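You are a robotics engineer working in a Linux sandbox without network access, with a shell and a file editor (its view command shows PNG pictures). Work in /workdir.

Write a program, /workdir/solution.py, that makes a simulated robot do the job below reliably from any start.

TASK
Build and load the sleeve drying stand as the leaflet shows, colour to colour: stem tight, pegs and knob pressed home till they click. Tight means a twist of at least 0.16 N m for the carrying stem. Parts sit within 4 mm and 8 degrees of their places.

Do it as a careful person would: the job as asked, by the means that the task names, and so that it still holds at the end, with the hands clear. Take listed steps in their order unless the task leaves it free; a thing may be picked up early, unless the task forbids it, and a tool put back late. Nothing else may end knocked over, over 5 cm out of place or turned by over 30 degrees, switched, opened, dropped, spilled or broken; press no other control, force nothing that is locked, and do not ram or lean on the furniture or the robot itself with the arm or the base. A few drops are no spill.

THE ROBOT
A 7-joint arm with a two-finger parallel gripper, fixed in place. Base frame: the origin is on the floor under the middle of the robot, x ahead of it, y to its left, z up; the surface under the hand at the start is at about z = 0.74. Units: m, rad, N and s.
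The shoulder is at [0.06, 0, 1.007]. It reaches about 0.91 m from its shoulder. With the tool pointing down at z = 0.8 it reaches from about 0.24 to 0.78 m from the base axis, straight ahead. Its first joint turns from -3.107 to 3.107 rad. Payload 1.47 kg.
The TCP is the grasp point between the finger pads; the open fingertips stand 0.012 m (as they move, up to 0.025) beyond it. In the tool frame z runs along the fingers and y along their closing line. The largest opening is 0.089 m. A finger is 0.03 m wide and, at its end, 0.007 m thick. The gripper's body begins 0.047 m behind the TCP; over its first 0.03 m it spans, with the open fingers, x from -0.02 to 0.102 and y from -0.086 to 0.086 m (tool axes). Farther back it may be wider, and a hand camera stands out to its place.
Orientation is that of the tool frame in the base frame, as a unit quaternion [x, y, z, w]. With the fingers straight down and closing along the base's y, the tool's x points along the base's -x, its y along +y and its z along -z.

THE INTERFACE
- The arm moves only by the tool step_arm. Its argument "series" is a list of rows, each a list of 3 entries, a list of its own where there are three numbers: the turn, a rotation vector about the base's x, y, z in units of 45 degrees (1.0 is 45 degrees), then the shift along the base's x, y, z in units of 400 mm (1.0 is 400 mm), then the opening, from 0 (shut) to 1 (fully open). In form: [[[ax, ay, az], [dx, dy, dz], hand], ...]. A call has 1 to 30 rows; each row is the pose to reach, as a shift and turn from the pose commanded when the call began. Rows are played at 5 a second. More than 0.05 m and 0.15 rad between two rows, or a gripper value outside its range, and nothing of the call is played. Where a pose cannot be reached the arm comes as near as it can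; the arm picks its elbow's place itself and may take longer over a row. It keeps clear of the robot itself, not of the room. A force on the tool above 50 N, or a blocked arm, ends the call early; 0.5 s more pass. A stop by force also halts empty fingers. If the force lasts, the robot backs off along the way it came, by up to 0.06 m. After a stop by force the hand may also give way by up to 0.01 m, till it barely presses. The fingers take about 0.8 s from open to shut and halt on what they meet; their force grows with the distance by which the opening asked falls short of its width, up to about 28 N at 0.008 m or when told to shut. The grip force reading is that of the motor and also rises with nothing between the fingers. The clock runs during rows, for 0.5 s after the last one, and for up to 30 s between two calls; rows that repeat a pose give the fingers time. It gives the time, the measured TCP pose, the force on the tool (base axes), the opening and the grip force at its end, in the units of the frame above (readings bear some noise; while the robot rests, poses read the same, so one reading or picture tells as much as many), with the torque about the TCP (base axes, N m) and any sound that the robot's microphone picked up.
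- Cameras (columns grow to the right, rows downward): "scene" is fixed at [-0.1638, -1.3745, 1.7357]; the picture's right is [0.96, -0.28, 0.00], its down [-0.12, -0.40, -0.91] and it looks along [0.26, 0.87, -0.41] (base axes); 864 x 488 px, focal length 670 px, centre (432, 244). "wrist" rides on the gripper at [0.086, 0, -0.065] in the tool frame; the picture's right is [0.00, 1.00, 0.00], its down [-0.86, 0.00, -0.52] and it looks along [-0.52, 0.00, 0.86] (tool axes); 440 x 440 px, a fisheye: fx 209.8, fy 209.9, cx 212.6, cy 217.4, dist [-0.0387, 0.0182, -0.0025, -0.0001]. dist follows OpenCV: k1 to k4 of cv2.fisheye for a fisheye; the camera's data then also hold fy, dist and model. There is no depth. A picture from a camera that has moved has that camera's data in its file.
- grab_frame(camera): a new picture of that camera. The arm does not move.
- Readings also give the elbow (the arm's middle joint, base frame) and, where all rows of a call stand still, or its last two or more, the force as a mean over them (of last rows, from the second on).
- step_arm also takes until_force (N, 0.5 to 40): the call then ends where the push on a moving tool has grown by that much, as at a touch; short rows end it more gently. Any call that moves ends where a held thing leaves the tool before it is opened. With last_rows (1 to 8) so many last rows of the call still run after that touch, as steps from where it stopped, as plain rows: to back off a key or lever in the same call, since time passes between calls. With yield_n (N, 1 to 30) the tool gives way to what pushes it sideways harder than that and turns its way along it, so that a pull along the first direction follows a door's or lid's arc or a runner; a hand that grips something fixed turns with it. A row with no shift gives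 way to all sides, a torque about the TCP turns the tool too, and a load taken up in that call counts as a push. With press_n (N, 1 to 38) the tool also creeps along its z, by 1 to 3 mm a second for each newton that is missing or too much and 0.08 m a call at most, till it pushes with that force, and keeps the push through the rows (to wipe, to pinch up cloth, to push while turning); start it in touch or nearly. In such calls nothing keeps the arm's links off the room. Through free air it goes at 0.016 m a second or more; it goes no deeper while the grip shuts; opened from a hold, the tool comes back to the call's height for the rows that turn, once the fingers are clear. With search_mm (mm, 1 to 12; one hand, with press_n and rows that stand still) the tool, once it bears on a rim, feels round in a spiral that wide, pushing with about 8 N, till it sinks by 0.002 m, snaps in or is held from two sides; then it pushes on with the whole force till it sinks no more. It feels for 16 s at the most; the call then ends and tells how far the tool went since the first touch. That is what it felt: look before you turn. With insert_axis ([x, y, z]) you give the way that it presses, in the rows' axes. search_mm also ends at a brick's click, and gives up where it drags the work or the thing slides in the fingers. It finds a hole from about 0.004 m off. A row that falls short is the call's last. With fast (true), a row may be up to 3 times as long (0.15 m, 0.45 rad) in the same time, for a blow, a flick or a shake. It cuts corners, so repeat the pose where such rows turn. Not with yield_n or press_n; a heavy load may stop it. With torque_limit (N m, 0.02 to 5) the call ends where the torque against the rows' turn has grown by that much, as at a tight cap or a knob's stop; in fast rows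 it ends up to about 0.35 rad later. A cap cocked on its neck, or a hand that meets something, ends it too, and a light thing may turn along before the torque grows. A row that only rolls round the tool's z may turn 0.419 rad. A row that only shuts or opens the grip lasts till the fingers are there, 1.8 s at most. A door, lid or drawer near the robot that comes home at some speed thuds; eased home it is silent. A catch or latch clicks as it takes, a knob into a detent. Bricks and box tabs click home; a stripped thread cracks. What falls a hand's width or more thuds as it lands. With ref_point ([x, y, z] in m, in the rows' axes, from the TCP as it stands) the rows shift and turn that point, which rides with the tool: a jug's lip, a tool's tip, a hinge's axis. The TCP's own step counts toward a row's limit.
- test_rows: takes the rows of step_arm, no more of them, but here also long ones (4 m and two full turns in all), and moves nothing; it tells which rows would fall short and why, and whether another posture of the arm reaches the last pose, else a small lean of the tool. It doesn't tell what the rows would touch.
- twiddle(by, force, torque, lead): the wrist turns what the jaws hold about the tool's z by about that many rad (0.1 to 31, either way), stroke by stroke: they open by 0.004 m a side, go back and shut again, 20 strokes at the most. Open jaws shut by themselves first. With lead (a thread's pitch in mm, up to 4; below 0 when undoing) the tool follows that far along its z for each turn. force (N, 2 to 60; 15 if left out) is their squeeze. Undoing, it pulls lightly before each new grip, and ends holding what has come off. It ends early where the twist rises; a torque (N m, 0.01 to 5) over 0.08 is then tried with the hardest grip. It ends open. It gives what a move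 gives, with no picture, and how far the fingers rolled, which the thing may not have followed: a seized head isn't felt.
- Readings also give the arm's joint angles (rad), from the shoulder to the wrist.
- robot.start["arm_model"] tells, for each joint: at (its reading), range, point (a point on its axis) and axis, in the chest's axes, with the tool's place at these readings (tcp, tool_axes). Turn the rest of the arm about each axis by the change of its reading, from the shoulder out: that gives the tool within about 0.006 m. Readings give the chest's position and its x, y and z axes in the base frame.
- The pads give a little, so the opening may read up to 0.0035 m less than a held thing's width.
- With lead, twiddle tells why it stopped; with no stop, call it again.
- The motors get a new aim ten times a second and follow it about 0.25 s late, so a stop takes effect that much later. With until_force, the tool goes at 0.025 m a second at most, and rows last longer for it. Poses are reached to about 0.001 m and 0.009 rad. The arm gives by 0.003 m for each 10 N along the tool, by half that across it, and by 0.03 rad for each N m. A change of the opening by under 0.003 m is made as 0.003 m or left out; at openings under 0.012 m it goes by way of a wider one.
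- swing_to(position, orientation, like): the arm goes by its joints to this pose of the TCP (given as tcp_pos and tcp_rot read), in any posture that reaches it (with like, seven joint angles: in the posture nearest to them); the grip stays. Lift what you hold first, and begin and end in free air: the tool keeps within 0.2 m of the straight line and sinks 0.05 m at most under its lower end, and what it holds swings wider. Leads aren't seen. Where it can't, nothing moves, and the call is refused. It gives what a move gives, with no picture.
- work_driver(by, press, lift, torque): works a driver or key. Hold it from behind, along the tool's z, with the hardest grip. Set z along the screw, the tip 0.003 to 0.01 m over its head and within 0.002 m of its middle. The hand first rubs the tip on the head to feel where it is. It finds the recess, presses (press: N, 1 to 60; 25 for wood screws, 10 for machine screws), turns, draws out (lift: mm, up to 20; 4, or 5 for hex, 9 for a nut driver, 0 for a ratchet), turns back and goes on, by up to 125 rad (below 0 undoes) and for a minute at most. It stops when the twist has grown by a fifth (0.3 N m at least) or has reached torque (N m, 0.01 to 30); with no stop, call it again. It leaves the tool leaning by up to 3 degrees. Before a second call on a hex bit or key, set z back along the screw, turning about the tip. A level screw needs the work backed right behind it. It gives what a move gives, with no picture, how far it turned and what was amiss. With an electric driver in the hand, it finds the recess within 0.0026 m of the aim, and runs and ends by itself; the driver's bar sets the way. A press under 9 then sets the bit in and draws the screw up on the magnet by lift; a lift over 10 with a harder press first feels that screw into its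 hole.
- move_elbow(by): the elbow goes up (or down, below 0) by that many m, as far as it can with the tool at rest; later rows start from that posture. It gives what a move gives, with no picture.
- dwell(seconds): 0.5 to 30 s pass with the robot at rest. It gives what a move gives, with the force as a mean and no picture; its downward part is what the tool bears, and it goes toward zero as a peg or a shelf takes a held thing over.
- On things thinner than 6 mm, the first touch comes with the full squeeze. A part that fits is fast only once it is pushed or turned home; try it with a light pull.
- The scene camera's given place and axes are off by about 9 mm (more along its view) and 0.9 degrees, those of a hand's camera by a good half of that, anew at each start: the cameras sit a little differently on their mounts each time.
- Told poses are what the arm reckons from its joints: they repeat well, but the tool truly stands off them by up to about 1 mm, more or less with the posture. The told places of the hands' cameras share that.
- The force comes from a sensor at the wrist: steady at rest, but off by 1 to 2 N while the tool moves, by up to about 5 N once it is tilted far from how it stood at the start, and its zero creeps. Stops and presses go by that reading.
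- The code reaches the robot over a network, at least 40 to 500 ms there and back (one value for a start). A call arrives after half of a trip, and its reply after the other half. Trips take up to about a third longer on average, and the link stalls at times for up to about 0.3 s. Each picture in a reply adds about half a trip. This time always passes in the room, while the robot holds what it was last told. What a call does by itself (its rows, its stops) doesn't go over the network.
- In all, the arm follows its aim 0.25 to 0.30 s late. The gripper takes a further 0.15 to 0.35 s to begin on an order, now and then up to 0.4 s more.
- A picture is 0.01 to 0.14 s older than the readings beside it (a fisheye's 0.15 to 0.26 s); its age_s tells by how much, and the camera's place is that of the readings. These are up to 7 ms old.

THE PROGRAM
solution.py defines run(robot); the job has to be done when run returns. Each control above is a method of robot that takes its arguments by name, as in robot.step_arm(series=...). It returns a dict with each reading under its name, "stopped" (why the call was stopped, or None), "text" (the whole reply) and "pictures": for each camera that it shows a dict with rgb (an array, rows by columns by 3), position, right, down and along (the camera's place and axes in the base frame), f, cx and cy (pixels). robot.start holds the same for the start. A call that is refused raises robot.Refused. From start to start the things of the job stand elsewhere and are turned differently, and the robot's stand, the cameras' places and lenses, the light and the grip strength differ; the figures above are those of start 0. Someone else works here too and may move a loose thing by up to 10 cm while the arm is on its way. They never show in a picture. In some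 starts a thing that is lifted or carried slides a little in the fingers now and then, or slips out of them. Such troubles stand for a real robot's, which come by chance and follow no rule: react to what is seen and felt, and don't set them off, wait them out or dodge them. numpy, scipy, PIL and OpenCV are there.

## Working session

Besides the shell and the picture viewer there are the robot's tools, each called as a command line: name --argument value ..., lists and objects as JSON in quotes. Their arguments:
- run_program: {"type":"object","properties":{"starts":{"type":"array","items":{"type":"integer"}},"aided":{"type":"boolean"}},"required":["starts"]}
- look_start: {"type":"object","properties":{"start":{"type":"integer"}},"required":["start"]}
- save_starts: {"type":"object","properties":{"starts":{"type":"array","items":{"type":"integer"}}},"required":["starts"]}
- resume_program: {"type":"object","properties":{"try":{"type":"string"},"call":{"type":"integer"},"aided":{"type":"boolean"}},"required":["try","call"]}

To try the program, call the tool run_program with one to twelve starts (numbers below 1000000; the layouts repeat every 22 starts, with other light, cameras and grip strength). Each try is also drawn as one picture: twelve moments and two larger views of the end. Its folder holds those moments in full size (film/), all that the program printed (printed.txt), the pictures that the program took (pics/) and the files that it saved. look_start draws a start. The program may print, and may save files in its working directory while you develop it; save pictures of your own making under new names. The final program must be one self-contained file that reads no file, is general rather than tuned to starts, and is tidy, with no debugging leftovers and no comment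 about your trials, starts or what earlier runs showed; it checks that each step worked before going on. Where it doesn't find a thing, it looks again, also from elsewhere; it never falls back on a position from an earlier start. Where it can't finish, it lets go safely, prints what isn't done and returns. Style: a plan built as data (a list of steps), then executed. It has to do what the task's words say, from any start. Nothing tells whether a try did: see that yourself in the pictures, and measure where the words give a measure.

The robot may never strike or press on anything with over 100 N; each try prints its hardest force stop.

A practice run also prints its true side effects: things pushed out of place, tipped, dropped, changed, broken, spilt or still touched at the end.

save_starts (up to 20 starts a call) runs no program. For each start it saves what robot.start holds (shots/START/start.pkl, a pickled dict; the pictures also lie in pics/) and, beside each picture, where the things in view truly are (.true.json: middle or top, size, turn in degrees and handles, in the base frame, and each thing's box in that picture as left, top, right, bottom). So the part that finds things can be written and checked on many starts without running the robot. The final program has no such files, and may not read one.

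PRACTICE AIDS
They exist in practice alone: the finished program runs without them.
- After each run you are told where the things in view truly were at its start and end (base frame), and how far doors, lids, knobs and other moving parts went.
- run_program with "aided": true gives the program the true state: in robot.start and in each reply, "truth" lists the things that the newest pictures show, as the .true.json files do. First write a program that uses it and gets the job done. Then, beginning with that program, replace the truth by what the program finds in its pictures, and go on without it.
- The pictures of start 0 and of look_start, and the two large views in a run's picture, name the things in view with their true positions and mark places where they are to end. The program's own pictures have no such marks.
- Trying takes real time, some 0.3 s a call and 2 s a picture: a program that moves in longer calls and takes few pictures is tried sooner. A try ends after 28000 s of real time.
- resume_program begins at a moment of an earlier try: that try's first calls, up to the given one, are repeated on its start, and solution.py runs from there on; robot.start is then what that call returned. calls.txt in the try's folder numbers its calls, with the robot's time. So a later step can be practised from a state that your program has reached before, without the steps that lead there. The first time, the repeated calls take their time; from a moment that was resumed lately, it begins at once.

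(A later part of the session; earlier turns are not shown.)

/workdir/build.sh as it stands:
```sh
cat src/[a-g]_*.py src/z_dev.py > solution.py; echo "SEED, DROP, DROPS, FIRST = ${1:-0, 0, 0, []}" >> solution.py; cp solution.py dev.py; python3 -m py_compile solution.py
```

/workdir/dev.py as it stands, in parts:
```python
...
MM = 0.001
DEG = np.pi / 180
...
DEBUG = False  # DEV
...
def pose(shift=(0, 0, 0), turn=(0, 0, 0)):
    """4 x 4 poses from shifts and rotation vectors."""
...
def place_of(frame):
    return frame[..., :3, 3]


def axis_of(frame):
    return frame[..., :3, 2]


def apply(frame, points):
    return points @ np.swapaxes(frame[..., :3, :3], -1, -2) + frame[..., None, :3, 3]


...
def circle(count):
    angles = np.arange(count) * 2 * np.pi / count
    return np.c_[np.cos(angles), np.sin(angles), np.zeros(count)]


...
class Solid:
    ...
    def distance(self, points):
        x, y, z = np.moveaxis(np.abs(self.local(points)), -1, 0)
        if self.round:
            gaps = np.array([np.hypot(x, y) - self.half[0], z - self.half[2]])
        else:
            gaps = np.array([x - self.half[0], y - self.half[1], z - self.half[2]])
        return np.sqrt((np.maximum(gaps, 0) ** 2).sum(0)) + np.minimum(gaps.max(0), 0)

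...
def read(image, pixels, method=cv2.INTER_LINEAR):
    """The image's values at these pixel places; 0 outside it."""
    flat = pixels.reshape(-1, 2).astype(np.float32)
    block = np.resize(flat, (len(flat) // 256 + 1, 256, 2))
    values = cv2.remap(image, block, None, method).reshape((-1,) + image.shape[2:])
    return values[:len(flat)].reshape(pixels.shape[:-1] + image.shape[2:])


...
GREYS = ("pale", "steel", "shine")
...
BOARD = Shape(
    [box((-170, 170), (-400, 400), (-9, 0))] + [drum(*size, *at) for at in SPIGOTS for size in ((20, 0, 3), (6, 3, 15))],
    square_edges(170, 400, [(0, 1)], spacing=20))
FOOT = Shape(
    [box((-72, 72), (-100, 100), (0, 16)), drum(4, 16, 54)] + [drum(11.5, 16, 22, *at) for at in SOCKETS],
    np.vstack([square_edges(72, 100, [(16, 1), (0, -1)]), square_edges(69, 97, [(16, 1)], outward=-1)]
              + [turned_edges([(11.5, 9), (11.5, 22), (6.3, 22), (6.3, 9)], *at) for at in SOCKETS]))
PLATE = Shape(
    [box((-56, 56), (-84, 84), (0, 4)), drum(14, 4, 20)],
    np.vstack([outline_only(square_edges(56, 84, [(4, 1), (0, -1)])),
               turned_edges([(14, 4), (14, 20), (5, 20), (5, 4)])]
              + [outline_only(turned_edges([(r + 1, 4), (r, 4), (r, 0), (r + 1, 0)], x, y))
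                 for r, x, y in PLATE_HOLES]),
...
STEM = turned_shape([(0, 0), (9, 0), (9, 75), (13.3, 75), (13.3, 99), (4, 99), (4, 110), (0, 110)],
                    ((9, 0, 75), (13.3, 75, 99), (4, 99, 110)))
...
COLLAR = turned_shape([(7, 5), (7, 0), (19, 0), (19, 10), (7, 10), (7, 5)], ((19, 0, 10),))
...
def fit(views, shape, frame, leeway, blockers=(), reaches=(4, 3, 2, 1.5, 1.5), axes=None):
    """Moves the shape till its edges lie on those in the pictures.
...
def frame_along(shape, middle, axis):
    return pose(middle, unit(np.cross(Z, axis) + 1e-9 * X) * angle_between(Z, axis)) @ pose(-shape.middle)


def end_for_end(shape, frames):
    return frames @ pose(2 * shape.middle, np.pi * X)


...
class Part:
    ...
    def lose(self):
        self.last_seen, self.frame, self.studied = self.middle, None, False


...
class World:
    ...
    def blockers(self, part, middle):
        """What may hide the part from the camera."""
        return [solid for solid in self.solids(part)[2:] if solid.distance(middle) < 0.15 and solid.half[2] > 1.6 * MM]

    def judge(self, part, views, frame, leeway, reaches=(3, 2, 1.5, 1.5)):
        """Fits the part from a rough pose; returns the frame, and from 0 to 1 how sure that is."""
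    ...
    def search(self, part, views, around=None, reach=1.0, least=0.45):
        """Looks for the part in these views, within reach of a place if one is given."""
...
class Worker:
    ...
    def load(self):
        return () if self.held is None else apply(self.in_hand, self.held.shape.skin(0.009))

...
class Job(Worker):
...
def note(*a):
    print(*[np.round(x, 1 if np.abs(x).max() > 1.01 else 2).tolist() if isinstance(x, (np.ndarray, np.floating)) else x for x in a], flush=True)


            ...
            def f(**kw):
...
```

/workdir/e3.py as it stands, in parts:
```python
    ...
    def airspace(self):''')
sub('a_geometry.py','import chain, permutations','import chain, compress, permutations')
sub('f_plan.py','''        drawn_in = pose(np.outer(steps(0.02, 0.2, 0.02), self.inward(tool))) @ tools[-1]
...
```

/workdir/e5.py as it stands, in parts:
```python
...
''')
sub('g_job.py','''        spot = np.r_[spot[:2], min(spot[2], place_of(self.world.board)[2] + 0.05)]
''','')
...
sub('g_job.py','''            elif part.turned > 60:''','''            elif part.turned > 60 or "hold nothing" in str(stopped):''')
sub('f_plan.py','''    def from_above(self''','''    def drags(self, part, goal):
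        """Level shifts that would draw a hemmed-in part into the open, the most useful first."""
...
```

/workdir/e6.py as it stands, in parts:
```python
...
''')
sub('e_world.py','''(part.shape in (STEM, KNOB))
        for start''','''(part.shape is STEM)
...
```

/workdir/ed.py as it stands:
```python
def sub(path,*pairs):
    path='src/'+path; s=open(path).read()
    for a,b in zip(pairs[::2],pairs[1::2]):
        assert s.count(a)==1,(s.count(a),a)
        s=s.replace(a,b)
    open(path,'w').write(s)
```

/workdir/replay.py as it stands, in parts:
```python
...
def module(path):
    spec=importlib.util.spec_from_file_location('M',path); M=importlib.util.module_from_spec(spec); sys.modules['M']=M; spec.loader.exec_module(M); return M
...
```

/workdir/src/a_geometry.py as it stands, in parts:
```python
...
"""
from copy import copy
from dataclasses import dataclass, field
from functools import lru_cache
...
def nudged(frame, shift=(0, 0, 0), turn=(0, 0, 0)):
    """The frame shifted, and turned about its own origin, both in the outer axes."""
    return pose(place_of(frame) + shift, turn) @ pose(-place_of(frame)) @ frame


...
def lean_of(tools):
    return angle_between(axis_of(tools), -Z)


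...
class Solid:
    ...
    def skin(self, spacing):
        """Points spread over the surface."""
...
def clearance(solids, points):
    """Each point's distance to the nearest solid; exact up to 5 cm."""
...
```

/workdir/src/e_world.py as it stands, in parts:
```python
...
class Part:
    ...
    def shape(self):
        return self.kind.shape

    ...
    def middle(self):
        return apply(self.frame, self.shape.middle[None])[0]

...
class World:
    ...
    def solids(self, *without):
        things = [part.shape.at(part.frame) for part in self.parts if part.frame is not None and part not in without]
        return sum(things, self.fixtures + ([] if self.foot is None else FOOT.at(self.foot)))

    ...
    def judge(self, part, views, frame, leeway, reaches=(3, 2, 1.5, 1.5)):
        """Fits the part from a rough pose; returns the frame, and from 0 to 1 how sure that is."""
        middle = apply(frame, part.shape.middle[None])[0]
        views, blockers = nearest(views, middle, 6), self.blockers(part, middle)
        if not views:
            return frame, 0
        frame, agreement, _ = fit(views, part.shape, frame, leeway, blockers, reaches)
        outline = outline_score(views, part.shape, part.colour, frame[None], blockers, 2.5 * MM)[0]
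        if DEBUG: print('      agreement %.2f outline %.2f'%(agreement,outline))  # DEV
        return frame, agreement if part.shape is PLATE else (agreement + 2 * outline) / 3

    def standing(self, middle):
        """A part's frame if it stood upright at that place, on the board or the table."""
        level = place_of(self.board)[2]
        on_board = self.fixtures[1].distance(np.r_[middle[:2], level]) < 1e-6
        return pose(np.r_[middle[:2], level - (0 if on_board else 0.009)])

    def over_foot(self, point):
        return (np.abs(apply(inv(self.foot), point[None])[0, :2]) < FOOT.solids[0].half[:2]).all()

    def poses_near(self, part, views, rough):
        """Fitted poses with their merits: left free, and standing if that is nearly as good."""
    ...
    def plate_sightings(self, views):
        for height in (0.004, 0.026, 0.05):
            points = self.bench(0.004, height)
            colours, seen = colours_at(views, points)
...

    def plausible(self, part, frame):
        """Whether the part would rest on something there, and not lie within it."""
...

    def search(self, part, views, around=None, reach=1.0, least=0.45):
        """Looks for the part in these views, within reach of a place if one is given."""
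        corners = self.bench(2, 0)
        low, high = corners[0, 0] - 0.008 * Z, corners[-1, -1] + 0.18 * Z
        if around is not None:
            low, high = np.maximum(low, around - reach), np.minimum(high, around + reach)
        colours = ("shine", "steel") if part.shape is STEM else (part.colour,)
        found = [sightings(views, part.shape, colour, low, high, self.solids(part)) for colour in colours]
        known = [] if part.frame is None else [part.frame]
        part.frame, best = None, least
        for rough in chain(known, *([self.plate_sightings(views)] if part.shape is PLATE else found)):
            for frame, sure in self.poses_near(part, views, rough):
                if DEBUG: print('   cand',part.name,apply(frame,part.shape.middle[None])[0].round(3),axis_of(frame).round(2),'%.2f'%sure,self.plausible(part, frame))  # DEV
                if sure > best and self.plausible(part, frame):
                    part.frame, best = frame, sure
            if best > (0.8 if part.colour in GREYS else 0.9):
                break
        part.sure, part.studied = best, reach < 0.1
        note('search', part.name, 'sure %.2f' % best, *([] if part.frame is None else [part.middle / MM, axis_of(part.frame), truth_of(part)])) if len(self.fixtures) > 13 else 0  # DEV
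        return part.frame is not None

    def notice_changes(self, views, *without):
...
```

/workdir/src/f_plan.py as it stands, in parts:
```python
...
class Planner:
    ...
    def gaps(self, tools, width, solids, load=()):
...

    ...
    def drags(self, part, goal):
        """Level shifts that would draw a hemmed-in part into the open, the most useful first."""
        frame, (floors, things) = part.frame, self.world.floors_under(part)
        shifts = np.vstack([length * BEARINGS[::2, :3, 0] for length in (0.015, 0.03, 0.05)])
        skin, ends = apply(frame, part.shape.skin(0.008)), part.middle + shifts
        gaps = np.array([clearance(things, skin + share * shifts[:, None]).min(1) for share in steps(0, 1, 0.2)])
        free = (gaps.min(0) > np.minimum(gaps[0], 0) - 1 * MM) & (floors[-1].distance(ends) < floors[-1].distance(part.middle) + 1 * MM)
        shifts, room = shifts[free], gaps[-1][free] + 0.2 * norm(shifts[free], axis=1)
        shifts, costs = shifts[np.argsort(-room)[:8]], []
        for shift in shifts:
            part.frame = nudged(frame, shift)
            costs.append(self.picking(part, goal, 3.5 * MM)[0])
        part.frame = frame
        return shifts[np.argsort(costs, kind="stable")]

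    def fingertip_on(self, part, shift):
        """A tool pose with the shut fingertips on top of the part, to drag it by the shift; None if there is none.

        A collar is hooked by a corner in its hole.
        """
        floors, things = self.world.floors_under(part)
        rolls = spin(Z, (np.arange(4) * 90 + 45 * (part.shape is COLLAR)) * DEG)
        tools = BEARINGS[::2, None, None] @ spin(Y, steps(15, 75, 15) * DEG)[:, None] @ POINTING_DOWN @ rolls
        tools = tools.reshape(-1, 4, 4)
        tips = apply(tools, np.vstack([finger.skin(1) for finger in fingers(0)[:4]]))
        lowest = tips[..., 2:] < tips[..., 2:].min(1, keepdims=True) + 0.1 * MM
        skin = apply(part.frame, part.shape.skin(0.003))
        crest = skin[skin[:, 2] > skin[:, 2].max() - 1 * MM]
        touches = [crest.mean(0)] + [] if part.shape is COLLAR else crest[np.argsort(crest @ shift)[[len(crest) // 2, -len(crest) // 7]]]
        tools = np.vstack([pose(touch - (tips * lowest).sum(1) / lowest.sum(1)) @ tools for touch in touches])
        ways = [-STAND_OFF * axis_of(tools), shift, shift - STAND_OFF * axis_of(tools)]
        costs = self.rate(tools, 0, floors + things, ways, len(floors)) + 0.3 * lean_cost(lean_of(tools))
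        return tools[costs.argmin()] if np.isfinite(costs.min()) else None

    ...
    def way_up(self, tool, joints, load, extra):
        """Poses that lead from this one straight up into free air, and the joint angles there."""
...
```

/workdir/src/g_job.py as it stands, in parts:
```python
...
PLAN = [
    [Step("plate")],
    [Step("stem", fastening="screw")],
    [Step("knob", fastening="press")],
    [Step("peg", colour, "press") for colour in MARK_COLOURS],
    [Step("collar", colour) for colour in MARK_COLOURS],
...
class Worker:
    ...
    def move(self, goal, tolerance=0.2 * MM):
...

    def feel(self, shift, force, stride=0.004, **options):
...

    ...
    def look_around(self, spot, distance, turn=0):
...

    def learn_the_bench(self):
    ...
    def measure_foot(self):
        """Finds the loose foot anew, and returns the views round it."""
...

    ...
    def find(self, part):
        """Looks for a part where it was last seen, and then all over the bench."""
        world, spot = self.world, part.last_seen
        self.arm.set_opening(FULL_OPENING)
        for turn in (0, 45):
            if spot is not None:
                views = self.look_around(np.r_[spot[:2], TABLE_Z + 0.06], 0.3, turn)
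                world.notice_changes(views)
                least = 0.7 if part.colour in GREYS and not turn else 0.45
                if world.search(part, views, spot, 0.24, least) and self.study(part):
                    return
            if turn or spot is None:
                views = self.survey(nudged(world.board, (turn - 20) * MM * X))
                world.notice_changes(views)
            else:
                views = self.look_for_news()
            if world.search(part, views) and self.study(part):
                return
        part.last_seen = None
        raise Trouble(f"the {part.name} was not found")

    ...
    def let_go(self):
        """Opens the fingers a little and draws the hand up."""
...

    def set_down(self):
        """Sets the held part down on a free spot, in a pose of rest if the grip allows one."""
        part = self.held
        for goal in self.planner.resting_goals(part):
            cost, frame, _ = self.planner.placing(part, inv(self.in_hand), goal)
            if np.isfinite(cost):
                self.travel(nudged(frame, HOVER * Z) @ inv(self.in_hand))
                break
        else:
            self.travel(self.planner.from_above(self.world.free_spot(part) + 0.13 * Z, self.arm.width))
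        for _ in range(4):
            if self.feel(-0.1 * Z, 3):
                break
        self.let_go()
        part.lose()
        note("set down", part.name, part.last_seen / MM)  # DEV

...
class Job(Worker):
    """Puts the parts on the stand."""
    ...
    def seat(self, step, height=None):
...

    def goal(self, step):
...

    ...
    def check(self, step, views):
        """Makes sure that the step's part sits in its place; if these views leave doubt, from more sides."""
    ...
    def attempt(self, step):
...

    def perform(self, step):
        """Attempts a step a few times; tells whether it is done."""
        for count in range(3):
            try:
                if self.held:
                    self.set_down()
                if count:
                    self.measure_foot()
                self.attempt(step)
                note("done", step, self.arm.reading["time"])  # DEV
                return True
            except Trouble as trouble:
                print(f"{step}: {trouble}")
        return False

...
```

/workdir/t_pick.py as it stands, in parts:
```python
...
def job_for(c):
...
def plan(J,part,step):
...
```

View /workdir/v/a.png

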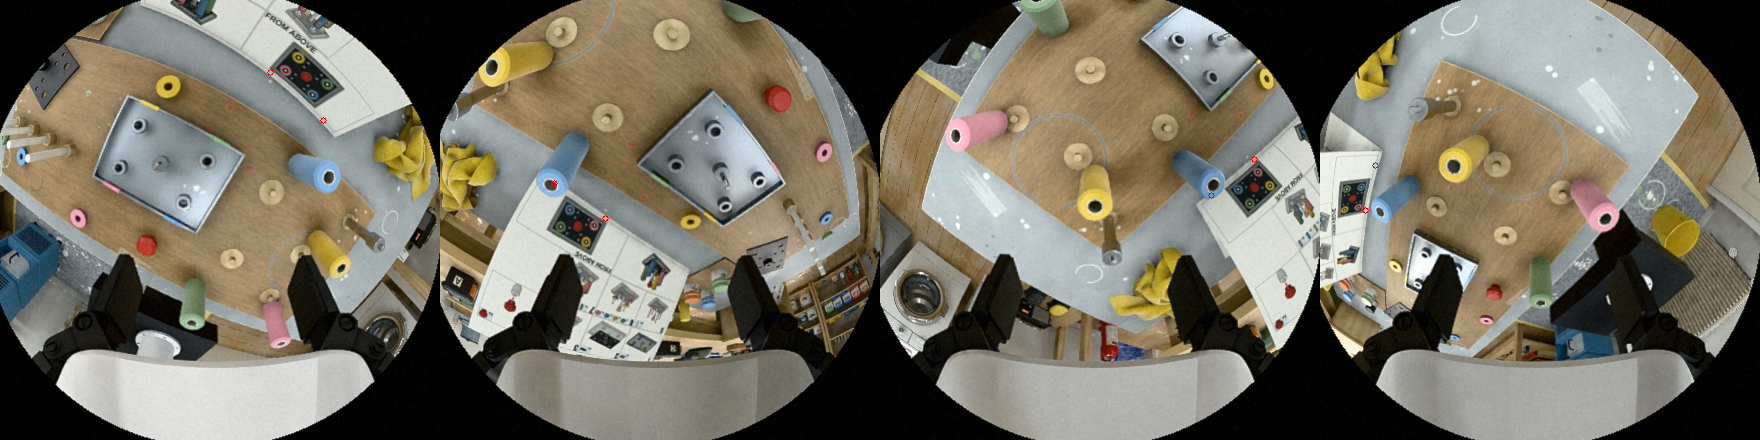

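```bash
cd /workdir; export OMP_NUM_THREADS=1; python3 - <<'E'
from ed import sub
sub('e_world.py','''    def standing(self, middle):
        """A part's frame if it stood upright at that place, on the board or the table."""
        level = place_of(self.board)[2]
        on_board = self.fixtures[1].distance(np.r_[middle[:2], level]) < 1e-6
        return pose(np.r_[middle[:2], level - (0 if on_board else 0.009)])

    def over_foot(self, point):
        return (np.abs(apply(inv(self.foot), point[None])[0, :2]) < FOOT.solids[0].half[:2]).all()
''','''    def over_board(self, point):
        return (np.abs(apply(inv(self.board), point[None])[0, :2]) < BOARD.solids[0].half[:2]).all()

    def over_foot(self, point):
        return (np.abs(apply(inv(self.foot), point[None])[0, :2]) < FOOT.solids[0].half[:2]).all()

    def standing(self, middle):
        """A part's frame if it stood upright at that place, on the board or the table."""
        return pose(np.r_[middle[:2], place_of(self.board)[2] - (0 if self.over_board(middle) else 0.009)])
''')
sub('e_world.py','''            for frame, sure in self.poses_near(part, views, rough):
''','''            for frame, sure in self.poses_near(part, views, rough):
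                if part.colour in GREYS and not self.over_board(apply(frame, part.shape.middle[None])[0]):
                    sure -= 0.13    # much else is grey out there
''')
E
sh build.sh; (python3 t_find.py $(ls cases/*_near.pkl | grep -v "022s10_0[3-9]\|022s4_0[4-6]" | awk 'NR%2') > v/f1.txt & python3 t_find.py $(ls cases/*_near.pkl | grep -v "022s10_0[3-9]\|022s4_0[4-6]"| awk 'NR%2==0') > v/f2.txt; wait); cat v/f1.txt v/f2.txt | grep -c ok;  cat v/f1.txt v/f2.txt | grep BAD
```

```text
76
BAD 022s10_0287_stem_near in 0.55 [2, 5, -3] tilt 17/25 6s
BAD 022s10_0203_stem_near in 0.59 [9, -4, 0] tilt 91/95 3s
```

```bash
cd /workdir; export OMP_NUM_THREADS=1; L=$(ls cases/*_mid.pkl | grep -v "022s10_0[3-9]\|022s4_0[4-6]"); (python3 t_find.py $(echo "$L" | awk 'NR%2') > v/f1.txt & python3 t_find.py $(echo "$L"| awk 'NR%2==0') > v/f2.txt; wait); cat v/f1.txt v/f2.txt | grep -c ok;  cat v/f1.txt v/f2.txt | grep BAD; python3 t_look.py cases/022s10_0203_stem_near.pkl cases/022s10_0287_stem_near.pkl
```

```text
62
BAD 021s13_13_stem_mid out 0.59 [-245, -181, -44] tilt 0/83 5s
BAD 021s18_07_peg_mid out 0.57 [106, -78, -112] tilt 5/90 2s
BAD 022s10_0236_stem_mid in 0.45 None tilt 0/25 5s
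BAD 022s17_0153_stem_mid in 0.55 [169, 139, 55] tilt 3/0 5s
BAD 022s4_0104_stem_mid in 0.47 [-3, 2, -5] tilt 81/94 5s
BAD 022s4_0366_stem_mid in 0.51 [0, 1, 2] tilt 81/94 6s
BAD 022s9_0169_knob_mid in 0.76 [-3, -4, 0] tilt 65/90 1s
BAD 021s11_07_stem_mid out 0.49 [-215, -167, 29] tilt 77/86 5s
BAD 021s13_09_stem_mid out 0.61 [-256, -180, -60] tilt 3/83 4s
BAD 022s10_0299_stem_mid in 0.45 None tilt 0/25 5s
BAD 022s4_0289_stem_mid in 0.51 [-1, 1, 3] tilt 81/94 5s
{'name': 'carrying stem', 'centre': [0.648, -0.206, 0.757], 'size': [0.027, 0.027, 0.11], 'yaw': -120.0, 'tilt': 95, 'foot_top_z': [0.736, 0.778]}
{'name': 'carrying stem', 'centre': [0.51, 0.19, 0.849], 'size': [0.027, 0.027, 0.11], 'yaw': 22.0, 'tilt': 25, 'foot_top_z': [0.791, 0.907]}
```

View /workdir/v/a.png

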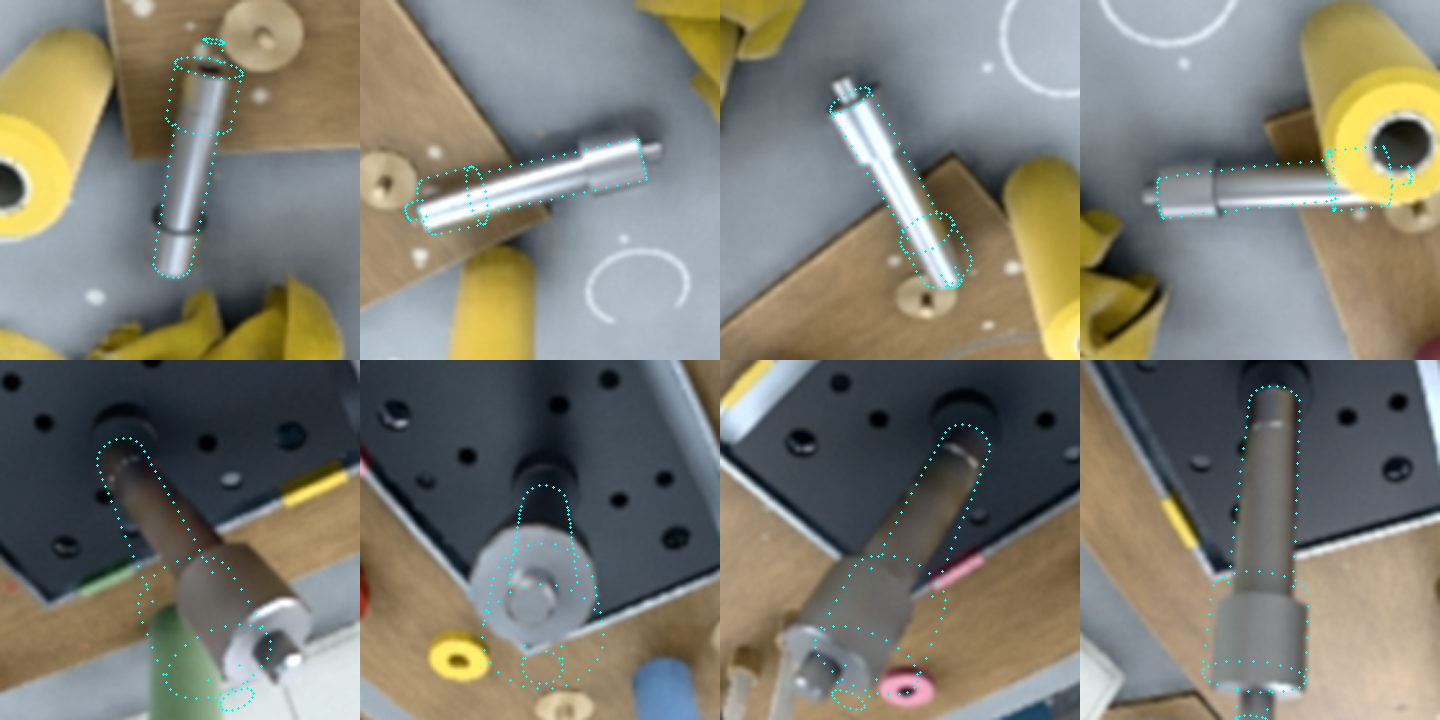

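```bash
cd /workdir; export OMP_NUM_THREADS=1; cat > t7.py <<'E'
import sys,numpy as np,cv2
from replay import module; from case import *
M=module('dev.py'); M.note=lambda *a:None
for c in sys.argv[1:]:
    d,W,part,views=load(M,c); t=min(d['truth'],key=lambda t:norm(t['centre']-d['around'])); ti=np.radians(t['tilt'])
    W.search(part,views,d['around'],d['reach'],0.2); f=part.frame; res=[]
    for yaw in np.arange(0,360,4)*M.DEG:
        fr=M.frame_along(part.shape,np.array(t['centre']),np.array([np.sin(ti)*np.cos(yaw),np.sin(ti)*np.sin(yaw),np.cos(ti)]))
        res.append((M.fit(views,part.shape,fr,(1,1,1,2,2,2),W.blockers(part,np.array(t['centre'])),(3,2,1.5))[1],yaw,fr))
    fr=max(res,key=lambda r:r[0])[2]; print(c); M.DEBUG=True
    W.judge(part,views,fr,(1,1,1,2,2,2)); W.judge(part,views,f,(1,1,1,2,2,2)); M.DEBUG=False
E
python3 t7.py cases/022s10_0203_stem_near.pkl cases/022s10_0287_stem_near.pkl cases/022s17_0204_stem_near.pkl cases/022s17_0153_stem_mid.pkl cases/022s4_0104_stem_mid.pkl cases/021s13_06_stem_near.pkl cases/022s13_0162_stem_near.pkl
```

```text
cases/022s10_0203_stem_near.pkl
      agreement 0.52 outline 0.76
      agreement 0.36 outline 0.70
cases/022s10_0287_stem_near.pkl
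      agreement 0.61 outline 0.65
      agreement 0.31 outline 0.68
cases/022s17_0204_stem_near.pkl
      agreement 0.69 outline 0.58
      agreement 0.70 outline 0.58
cases/022s17_0153_stem_mid.pkl
      agreement 0.78 outline 0.55
      agreement 0.30 outline 0.68
cases/022s4_0104_stem_mid.pkl
      agreement 0.51 outline 0.75
      agreement 0.42 outline 0.63
cases/021s13_06_stem_near.pkl
      agreement 0.62 outline 0.66
      agreement 0.30 outline 0.54
cases/022s13_0162_stem_near.pkl
      agreement 0.63 outline 0.86
      agreement 0.65 outline 0.86
```

```bash
cd /workdir; export OMP_NUM_THREADS=1; python3 - <<'E'
from ed import sub
sub('e_world.py','''        return frame, agreement if part.shape is PLATE else (agreement + 2 * outline) / 3
''','''        share = {PLATE: 1, STEM: 1 / 2}.get(part.shape, 1 / 3)
        return frame, share * agreement + (1 - share) * outline
''')
sub('e_world.py','''        known = [] if part.frame is None else [part.frame]
        part.frame, best = None, least
        for rough in chain(known, *([self.plate_sightings(views)] if part.shape is PLATE else found)):
            for frame, sure in self.poses_near(part, views, rough):
                if part.colour in GREYS and not self.over_board(apply(frame, part.shape.middle[None])[0]):
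                    sure -= 0.13    # much else is grey out there
                if DEBUG: print('   cand',part.name,apply(frame,part.shape.middle[None])[0].round(3),axis_of(frame).round(2),'%.2f'%sure,self.plausible(part, frame))  # DEV
                if sure > best and self.plausible(part, frame):
                    part.frame, best = frame, sure
            if best > (0.8 if part.colour in GREYS else 0.9):
                break
        part.sure, part.studied = best, reach < 0.1
''','''        known = [] if part.frame is None else [part.frame]
        part.frame, part.sure, part.studied = None, least - 0.1, reach < 0.1
        for rough in chain(known, *([self.plate_sightings(views)] if part.shape is PLATE else found)):
            self.adopt_best(part, self.poses_near(part, views, rough))
            if part.sure > (0.8 if part.colour in GREYS else 0.9):
                break
        if part.frame is not None and part.sure < 0.72 and part.shape is not PLATE:
            self.adopt_best(part, self.variants(part, views))
        if part.sure < least:
            part.frame = None
''')
sub('e_world.py','''    def search(self, part,''','''    def variants(self, part, views):
        """Fitted poses with their merits, from random changes to the best pose so far."""
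        random, shape = np.random.default_rng(0), part.shape
        for count in range(60):
            frame = end_for_end(shape, part.frame) if shape is STEM and count % 3 == 0 else part.frame
            pivot = shape.middle * random.integers(3)
            change = pose(pivot + random.normal(0, [1.5, 1.5, 6]) * MM, random.normal(0, 4 * DEG, 3)) @ pose(-pivot)
            frame, sure = self.judge(part, views, frame @ change, (3, 3, 3, 4, 4, 4), (5, 3, 2, 1.5, 1.5))
            yield frame, sure - 0.01

    def adopt_best(self, part, candidates):
        for frame, sure in candidates:
            if part.colour in GREYS and not self.over_board(apply(frame, part.shape.middle[None])[0]):
                sure -= 0.12    # much else is grey out there
            if DEBUG: print('   cand',part.name,apply(frame,part.shape.middle[None])[0].round(3),axis_of(frame).round(2),'%.2f'%sure,self.plausible(part, frame))  # DEV
            if sure > part.sure and self.plausible(part, frame):
                part.frame, part.sure = frame, sure

    def search(self, part,''')
sub('e_world.py',"'sure %.2f' % best,","'sure %.2f' % part.sure,")
sub('g_job.py',"least = 0.7 if part.colour in GREYS and not turn else 0.45","least = 0.6 if part.colour in GREYS and not turn else 0.45")
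E
cat > fb.sh <<'E'
export OMP_NUM_THREADS=1; L=$(ls $@ | grep -v "022s10_0[3-9]\|022s4_0[4-6]"); (python3 t_find.py $(echo "$L" | awk 'NR%2') > v/f1.txt & python3 t_find.py $(echo "$L"| awk 'NR%2==0') > v/f2.txt; wait); cat v/f1.txt v/f2.txt | sort -k2 > v/f.txt; grep -c ok v/f.txt; grep BAD v/f.txt
E
sh build.sh; sh fb.sh cases/*stem_[nm]*; cat v/f.txt | cut -c1-70
```

```text
34
BAD 021s11_07_stem_mid out 0.56 [-215, -170, 30] tilt 91/86 6s
BAD 021s13_09_stem_mid out 0.56 [-256, -178, -57] tilt 1/83 6s
BAD 021s13_13_stem_mid out 0.53 [-245, -181, -44] tilt 0/83 7s
BAD 022s10_0203_stem_near in 0.54 [9, -4, 0] tilt 91/95 5s
BAD 022s10_0236_stem_mid in 0.42 None tilt 0/25 7s
BAD 022s10_0287_stem_near in 0.50 [3, 4, -3] tilt 18/25 8s
BAD 022s10_0299_stem_mid in 0.35 None tilt 0/25 5s
BAD 022s17_0153_stem_mid in 0.51 [165, 135, 54] tilt 178/0 7s
ok  021s11_03_stem_mid in 0.77 [1, 0, -3] tilt 86/86 6s
ok  021s11_04_stem_near out 0.40 None tilt 0/86 6s
ok  021s11_08_stem_near out 0.40 None tilt 0/86 5s
ok  021s13_05_stem_mid in 0.67 [1, -1, 1] tilt 84/83 8s
ok  021s13_06_stem_near out 0.42 None tilt 0/83 6s
ok  021s13_08_stem_near out 0.40 None tilt 0/83 4s
ok  021s13_10_stem_near out 0.40 None tilt 0/83 6s
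ok  021s13_12_stem_near out 0.41 None tilt 0/83 7s
ok  021s13_14_stem_near out 0.40 None tilt 0/83 7s
ok  021s13_16_stem_near out 0.40 None tilt 0/83 6s
ok  021s2_03_stem_mid in 0.72 [0, 0, -1] tilt 85/86 8s
ok  021s2_04_stem_near out 0.40 None tilt 0/86 7s
ok  021s2_06_stem_near out 0.41 None tilt 0/86 9s
ok  022s10_0103_stem_mid in 0.58 [1, 0, -2] tilt 94/94 6s
ok  022s10_0115_stem_near in 0.54 [0, -1, -1] tilt 93/94 7s
ok  022s10_0152_stem_mid in 0.56 [0, -1, -2] tilt 96/95 7s
ok  022s13_0150_stem_mid in 0.75 [1, 0, -1] tilt 100/98 5s
ok  022s13_0162_stem_near in 0.76 [1, 0, 0] tilt 98/98 6s
ok  022s17_0100_stem_mid in 0.72 [1, 0, 0] tilt 86/86 7s
ok  022s17_0112_stem_near in 0.74 [0, -1, 1] tilt 86/86 5s
ok  022s17_0204_stem_near in 0.66 [0, 0, 0] tilt 0/0 8s
ok  022s17_0285_stem_mid in 0.75 [0, -1, 0] tilt 100/101 5s
ok  022s17_0297_stem_near in 0.76 [0, 0, 0] tilt 101/101 4s
ok  022s2_0198_stem_mid in 0.71 [0, 1, -3] tilt 87/86 7s
ok  022s2_0210_stem_near in 0.69 [0, 0, 0] tilt 86/86 6s
ok  022s2_0291_stem_mid in 0.80 [0, 0, -2] tilt 99/99 2s
ok  022s2_0303_stem_near in 0.83 [0, 0, -1] tilt 98/99 1s
ok  022s4_0104_stem_mid in 0.50 [0, -1, 1] tilt 93/94 7s
ok  022s4_0155_stem_near in 0.56 [0, 0, 0] tilt 94/94 8s
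ok  022s4_0224_stem_mid in 0.59 [0, -1, 0] tilt 93/94 8s
ok  022s4_0275_stem_near in 0.57 [0, -1, 1] tilt 93/94 8s
ok  022s4_0289_stem_mid in 0.58 [0, -1, 1] tilt 92/94 7s
ok  022s4_0340_stem_near in 0.57 [0, -1, 1] tilt 93/94 7s
ok  022s4_0366_stem_mid in 0.61 [0, -1, 1] tilt 93/94 8s
BAD 021s11_07_stem_mid out 0.56 [-215, -170, 30] tilt 91/86 6s
BAD 021s13_09_stem_mid out 0.56 [-256, -178, -57] tilt 1/83 6s
BAD 021s13_13_stem_mid out 0.53 [-245, -181, -44] tilt 0/83 7s
BAD 022s10_0203_stem_near in 0.54 [9, -4, 0] tilt 91/95 5s
BAD 022s10_0236_stem_mid in 0.42 None tilt 0/25 7s
BAD 022s10_0287_stem_near in 0.50 [3, 4, -3] tilt 18/25 8s
BAD 022s10_0299_stem_mid in 0.35 None tilt 0/25 5s
BAD 022s17_0153_stem_mid in 0.51 [165, 135, 54] tilt 178/0 7s
```

```bash
cd /workdir; export OMP_NUM_THREADS=1; python3 - <<'E'
from ed import sub
sub('e_world.py','''            if part.colour in GREYS and not self.over_board(apply(frame, part.shape.middle[None])[0]):
                sure -= 0.12    # much else is grey out there
''','''            if part.colour in GREYS:    # much else is grey beyond the board
                middle = apply(frame, part.shape.middle[None])[0]
                sure -= 4 * np.clip(self.fixtures[1].distance(np.r_[middle[:2], place_of(self.board)[2]]), 0, 0.03)
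''')
sub('e_world.py','''    def over_board(self, point):
        return (np.abs(apply(inv(self.board), point[None])[0, :2]) < BOARD.solids[0].half[:2]).all()

''','''    def beyond_board(self, point):
        return norm(np.maximum(np.abs(apply(inv(self.board), point[None])[0]) - BOARD.solids[0].half, 0)[:2])

''')
sub('e_world.py','''                middle = apply(frame, part.shape.middle[None])[0]
                sure -= 4 * np.clip(self.fixtures[1].distance(np.r_[middle[:2], place_of(self.board)[2]]), 0, 0.03)
''','''                sure -= 4 * min(self.beyond_board(apply(frame, part.shape.middle[None])[0]), 0.03)
''')
sub('e_world.py','(0 if self.over_board(middle) else 0.009)','(0.009 if self.beyond_board(middle) else 0)')
sub('e_world.py','random.normal(0, 4 * DEG, 3))','random.normal(0, (8 - count / 10) * DEG, 3))')
sub('e_world.py','''        known = [] if part.frame is None else [part.frame]
''','''        known = [] if part.frame is None else [part.frame]
        if part.shape is STEM and part.last_seen is not None:   # on the stud it hardly stands out
            known.append(self.foot @ pose(part.kind.rest * MM * Z))
''')
E
sh build.sh; sh fb.sh cases/022s10*stem_[nm]* cases/022s17*stem_[nm]* cases/021s11*stem_[nm]*; python3 t_find.py -v cases/022s10_0287_stem_near.pkl | grep cand | sort -k1,1 | awk '$(NF-1)>0.52' | head
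```

```text
14
BAD 021s11_07_stem_mid out 0.58 [-215, -168, 31] tilt 88/86 6s
BAD 022s10_0236_stem_mid in 0.51 [10, 18, 20] tilt 8/25 8s
BAD 022s10_0287_stem_near in 0.49 None tilt 0/25 9s
```

```bash
cd /workdir; export OMP_NUM_THREADS=1; cat >> t7.py <<'E'
    print(W.plausible(part,fr),M.axis_of(fr),M.place_of(fr)-M.place_of(W.foot)); 
    if f is not None: print(M.axis_of(f),M.place_of(f)-M.place_of(W.foot))
E
python3 t7.py cases/022s10_0287_stem_near.pkl;  python3 t_find.py -v cases/022s10_0287_stem_near.pkl | grep cand | awk '$(NF-1)>0.47' | head -20
```

```text
cases/022s10_0287_stem_near.pkl
      agreement 0.61 outline 0.65
      agreement 0.31 outline 0.68
True [0.21130913 0.36599815 0.90630779] [-0.00136896 -0.00143533  0.04914234]
[0.15118198 0.25250181 0.95571274] [-0.00028334 -0.00027067  0.04893958]
   cand stem [0.508 0.185 0.852] [0.15 0.25 0.96] 0.49 True
   cand stem [0.511 0.188 0.85 ] [0.17 0.42 0.89] 0.48 True
```

```bash
cd /workdir; export OMP_NUM_THREADS=1; python3 - <<'E'
from ed import sub
sub('e_world.py','''        if part.shape is STEM and part.last_seen is not None:   # on the stud it hardly stands out
            known.append(self.foot @ pose(part.kind.rest * MM * Z))
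''','')
sub('e_world.py','''        for rough in chain(known,''','''        if part.shape is STEM and part.last_seen is not None:   # on the stud, upright or leaning, it hardly stands out
            leans = np.vstack([circle(max(tilt, 1)) * tilt * DEG for tilt in range(0, 31, 5)])
            roughs = self.foot @ pose(part.kind.rest * MM * Z, leans)
            self.adopt_best(part, (self.judge(part, views, rough, (1, 1, 2, 2, 2, 2), (4, 2, 1.5)) for rough in roughs))
        for rough in chain(known,''')
E
sh build.sh; sh fb.sh cases/022s10*stem_[nm]* cases/022s17*stem_[nm]* cases/021s11*stem_[nm]*; cat v/f.txt
```

```text
16
BAD 021s11_07_stem_mid out 0.58 [-215, -168, 31] tilt 88/86 8s
ok  021s11_03_stem_mid in 0.77 [1, 0, -3] tilt 86/86 6s
ok  021s11_04_stem_near out 0.40 None tilt 0/86 6s
ok  021s11_08_stem_near out 0.40 None tilt 0/86 6s
ok  022s10_0103_stem_mid in 0.63 [1, 0, -2] tilt 94/94 7s
ok  022s10_0115_stem_near in 0.59 [0, -1, -1] tilt 93/94 7s
ok  022s10_0152_stem_mid in 0.65 [0, -1, -2] tilt 96/95 8s
ok  022s10_0203_stem_near in 0.61 [0, -1, -1] tilt 94/95 5s
ok  022s10_0236_stem_mid in 0.63 [0, -1, 0] tilt 24/25 9s
ok  022s10_0287_stem_near in 0.63 [0, -1, -1] tilt 24/25 11s
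ok  022s10_0299_stem_mid in 0.70 [0, -1, 0] tilt 24/25 9s
ok  022s17_0100_stem_mid in 0.71 [1, 1, 1] tilt 85/86 9s
ok  022s17_0112_stem_near in 0.74 [0, -1, 1] tilt 86/86 7s
ok  022s17_0153_stem_mid in 0.67 [0, 0, 0] tilt 0/0 10s
ok  022s17_0204_stem_near in 0.66 [0, 0, 0] tilt 0/0 9s
ok  022s17_0285_stem_mid in 0.75 [0, -1, 0] tilt 100/101 7s
ok  022s17_0297_stem_near in 0.76 [0, 0, 0] tilt 101/101 6s
BAD 021s11_07_stem_mid out 0.58 [-215, -168, 31] tilt 88/86 8s
```

```bash
cd /workdir; export OMP_NUM_THREADS=1; python3 - <<'E'
from ed import sub
sub('f_plan.py','''        touches = [crest.mean(0)] + [] if part.shape is COLLAR else crest[np.argsort(crest @ shift)[[len(crest) // 2, -len(crest) // 7]]]
        tools = np.vstack([pose(touch - (tips * lowest).sum(1) / lowest.sum(1)) @ tools for touch in touches])
''','''        tools = pose(crest.mean(0) - (tips * lowest).sum(1) / lowest.sum(1)) @ tools
''')
sub('f_plan.py','''        free = (gaps.min(0) > np.minimum(gaps[0], 0) - 1 * MM) & (floors[-1].distance(ends) < floors[-1].distance(part.middle) + 1 * MM)
''','''        free = gaps.min(0) > np.minimum(gaps[0], 0) - 1 * MM
        free &= floors[-1].distance(ends) < floors[-1].distance(part.middle) + 1 * MM
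''')
sub('g_job.py','''        for _ in range(4):
            if self.feel(-0.1 * Z, 3):
                break
        self.let_go()
        part.lose()
''','''        self.lower_and_release()

    def lower_and_release(self):
        part = self.held
        for _ in range(4):
            if self.feel(-0.1 * Z, 3):
                break
        self.let_go()
        part.lose()
''')
s=open('src/g_job.py').read()
i=s.index('    def perform(self, step):')
s=s[:i]+'''    def is_done(self, step):
        return step in self.placed and (self.placed[step].fast or not step.fastening)

    def perform(self, step):
        """Attempts a step till it is done, a few times at most."""
        for count in range(3):
            if self.is_done(step):
                return
            try:
                if self.held:
                    self.set_down()
                if count:
                    self.measure_foot()
                self.attempt(step)
                note("done", step, self.arm.reading["time"])  # DEV
            except Trouble as trouble:
                print(f"{step}: {trouble}")

    def execute(self, plan):
        """Works through the stages in their order, as far as it gets; tells whether all are done."""
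        for stage in plan:
            for step in stage * 3:
                self.perform(step)
            if not all(map(self.is_done, stage)):
                return False
        return True

    def inspect(self):
        """Looks the stand over from all sides; tells whether all that shows is still in its place."""
        views = self.look_around(place_of(self.world.foot) + 0.05 * Z, 0.28)
        try:
            for step in list(self.placed):
                if step.kind in ("knob", "sleeve"):
                    self.check(step, views)
        except Trouble as trouble:
            print(trouble)
            return False
        return True

    def withdraw(self):
        """Leaves the hand empty and in free air."""
        for release in (self.set_down, self.lower_and_release):
            with suppress(Trouble):
                if self.held:
                    release()
        with suppress(Trouble):
            for tool in self.planner.way_up(self.arm.tool, self.arm.joints, self.load, 0)[0]:
                self.move(tool, 6 * MM)


def run(robot):
    job = Job(robot)
    try:
        job.learn_the_bench()
        for _ in range(3):
            if not job.execute(PLAN) or job.inspect():
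                break
    except Trouble as trouble:
        print(trouble)
    job.withdraw()
    left = [str(step) for stage in PLAN for step in stage if not job.is_done(step)]
    print("Not done: " + ", ".join(left) if left else "The stand is built and loaded.")
'''
open('src/g_job.py','w').write(s)
sub('a_geometry.py','from copy import copy\n','from contextlib import suppress\nfrom copy import copy\n')
E
sh build.sh; cat > t_drag.py <<'E'
import sys
from t_pick import *
M.note=lambda *a:None
rng=np.random.default_rng(int(sys.argv[3])); kind=sys.argv[2]; where=sys.argv[4]
d,J,W,_,views=job_for(sys.argv[1]); del views
steps_=sum(M.PLAN,[]); base=[(p.frame) for p in W.parts]; n=0
while n<int(sys.argv[5]):
    for p,f in zip(W.parts,base): p.frame,p.mounted=f,False
    idx=[i for i,s in enumerate(steps_) if s.kind==kind]; i=rng.choice(idx); pegs=[p for p in W.parts if p.shape is M.PEG]
    for s in steps_[:i+1]:
        p=pegs.pop() if s.kind=='peg' else [p for p in W.parts if p.kind.name==s.kind and (p.colour==s.socket or p.colour not in M.MARK_COLOURS)][0]
        p.frame,p.mounted=J.seat(s),True
    p.mounted=False; sh=p.shape; a=rng.uniform(0,6.283); ax=np.array([np.cos(a),np.sin(a),0]); r=sh.radius
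    if where=='plate': xy=M.apply(W.foot,np.array([[rng.uniform(-.052,.052),rng.uniform(-.08,.08),0.026+0.01*(kind=='sleeve')*(rng.random()<.5)]]))[0]
    elif where=='near': xy=M.apply(W.foot,np.array([[rng.uniform(-.11,.11),rng.uniform(-.14,.14),0]]))[0]
    if kind in ('collar','knob'): p.frame=M.pose(xy)
    else: p.frame=M.frame_along(sh,xy+(0.011 if kind=='stem' else r)*M.Z,ax+0.06*M.Z*(kind=='stem'))
    if M.clearance(W.solids(p),M.apply(p.frame,sh.skin())).min()<-0.0012: continue
    n+=1; t0=time.process_time(); out=[]
    at=lambda:(M.apply(np.linalg.inv(W.foot),p.middle[None])[0]*1e3).round().astype(int).tolist()[:2]
    out.append(at())
    for k in range(3):
        res=plan(J,p,s); out.append(res[0]+' '+res[1])
        if res[0]!='none': break
        for shift in J.planner.drags(p,J.goal(s)):
            tool=J.planner.fingertip_on(p,shift)
            if tool is not None:
                p.frame=M.nudged(p.frame,shift); out.append('drag lean %d to %s'%(M.lean_of(tool)/M.DEG,at())); break
        else: out.append('NO DRAG'); break
    print(kind,where,'yaw %d'%((a/M.DEG)%180),*out,'%.0fs'%(time.process_time()-t0),flush=True)
E
(timeout 550 python3 t_drag.py cases/022s13_0072_plate_mid.pkl collar 1 plate 10 > v/o1.txt 2>&1 &  timeout 550 python3 t_drag.py cases/022s2_0076_plate_mid.pkl collar 2 plate 10 > v/o2.txt 2>&1; wait); cat v/o1.txt v/o2.txt
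```

```text
collar plate yaw 152 [34, -15] none  NO DRAG 18s
collar plate yaw 109 [-5, -59] none  NO DRAG 19s
collar plate yaw 173 [48, 36] direct cost 7.5 leans 15 15 1s
collar plate yaw 57 [49, 3] none  drag lean 30 to [56, 16] none  drag lean 30 to [71, 42] none  drag lean 30 to [71, 12] 58s
collar plate yaw 44 [29, 18] none  NO DRAG 16s
collar plate yaw 10 [-4, -70] none  NO DRAG 21s
collar plate yaw 126 [10, -38] none  NO DRAG 18s
collar plate yaw 169 [-23, -79] direct cost 4.4 leans 15 15 2s
collar plate yaw 152 [9, -76] none  NO DRAG 17s
collar plate yaw 117 [-35, -20] none  drag lean 75 to [-50, 6] direct cost 4.9 leans 15 15 12s
collar plate yaw 22 [-36, -11] none  drag lean 45 to [-51, -11] direct cost 4.6 leans 30 30 14s
collar plate yaw 33 [38, -10] none  NO DRAG 14s
collar plate yaw 40 [34, 0] none  NO DRAG 15s
collar plate yaw 72 [-5, 64] none  drag lean 60 to [-12, 77] direct cost 6.3 leans 15 15 14s
collar plate yaw 131 [2, -79] none  drag lean 30 to [-11, -86] none  drag lean 30 to [-37, -101] direct cost 6.1 leans 15 15 39s
collar plate yaw 171 [12, -66] none  NO DRAG 17s
collar plate yaw 16 [30, -15] none  NO DRAG 12s
collar plate yaw 76 [-32, 8] none  drag lean 75 to [-45, 0] direct cost 4.5 leans 30 30 18s
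collar plate yaw 92 [-4, 51] none  NO DRAG 16s
collar plate yaw 71 [-43, -5] direct cost 7.7 leans 30 30 2s
```

```bash
cd /workdir; sh build.sh; mkdir -p old/v023; cp src/*.py old/v023; cat ev.sh nt.sh
```

```text
# unusual events only
for r in "$@"; do echo "== $r"; grep -vE "^ *[0-9]+ +(bench|grip|pick|held|slid|foot|post|hole|put|push|seated\?|done|twiddle|moved|find_foot)|^cpu" $r/notes.txt | sed 's/, /,/g; s/  */ /g; s/stopped in row 5: it sank and bears again.*/SANK/; s/INJECTED drop of/DROP/' | uniq | cut -c1-${W:-110} | head -${N:-14}; done
# usage: nt.sh run [from] [to]  : condensed notes
awk -v a=${2:-0} -v b=${3:-99999} '{if ($1+0>0) n=$1+0; if (n>=a && n<=b) print}' runs/$1/notes.txt | sed 's/, /,/g; s/  */ /g' | cut -c1-${W:-150}
```

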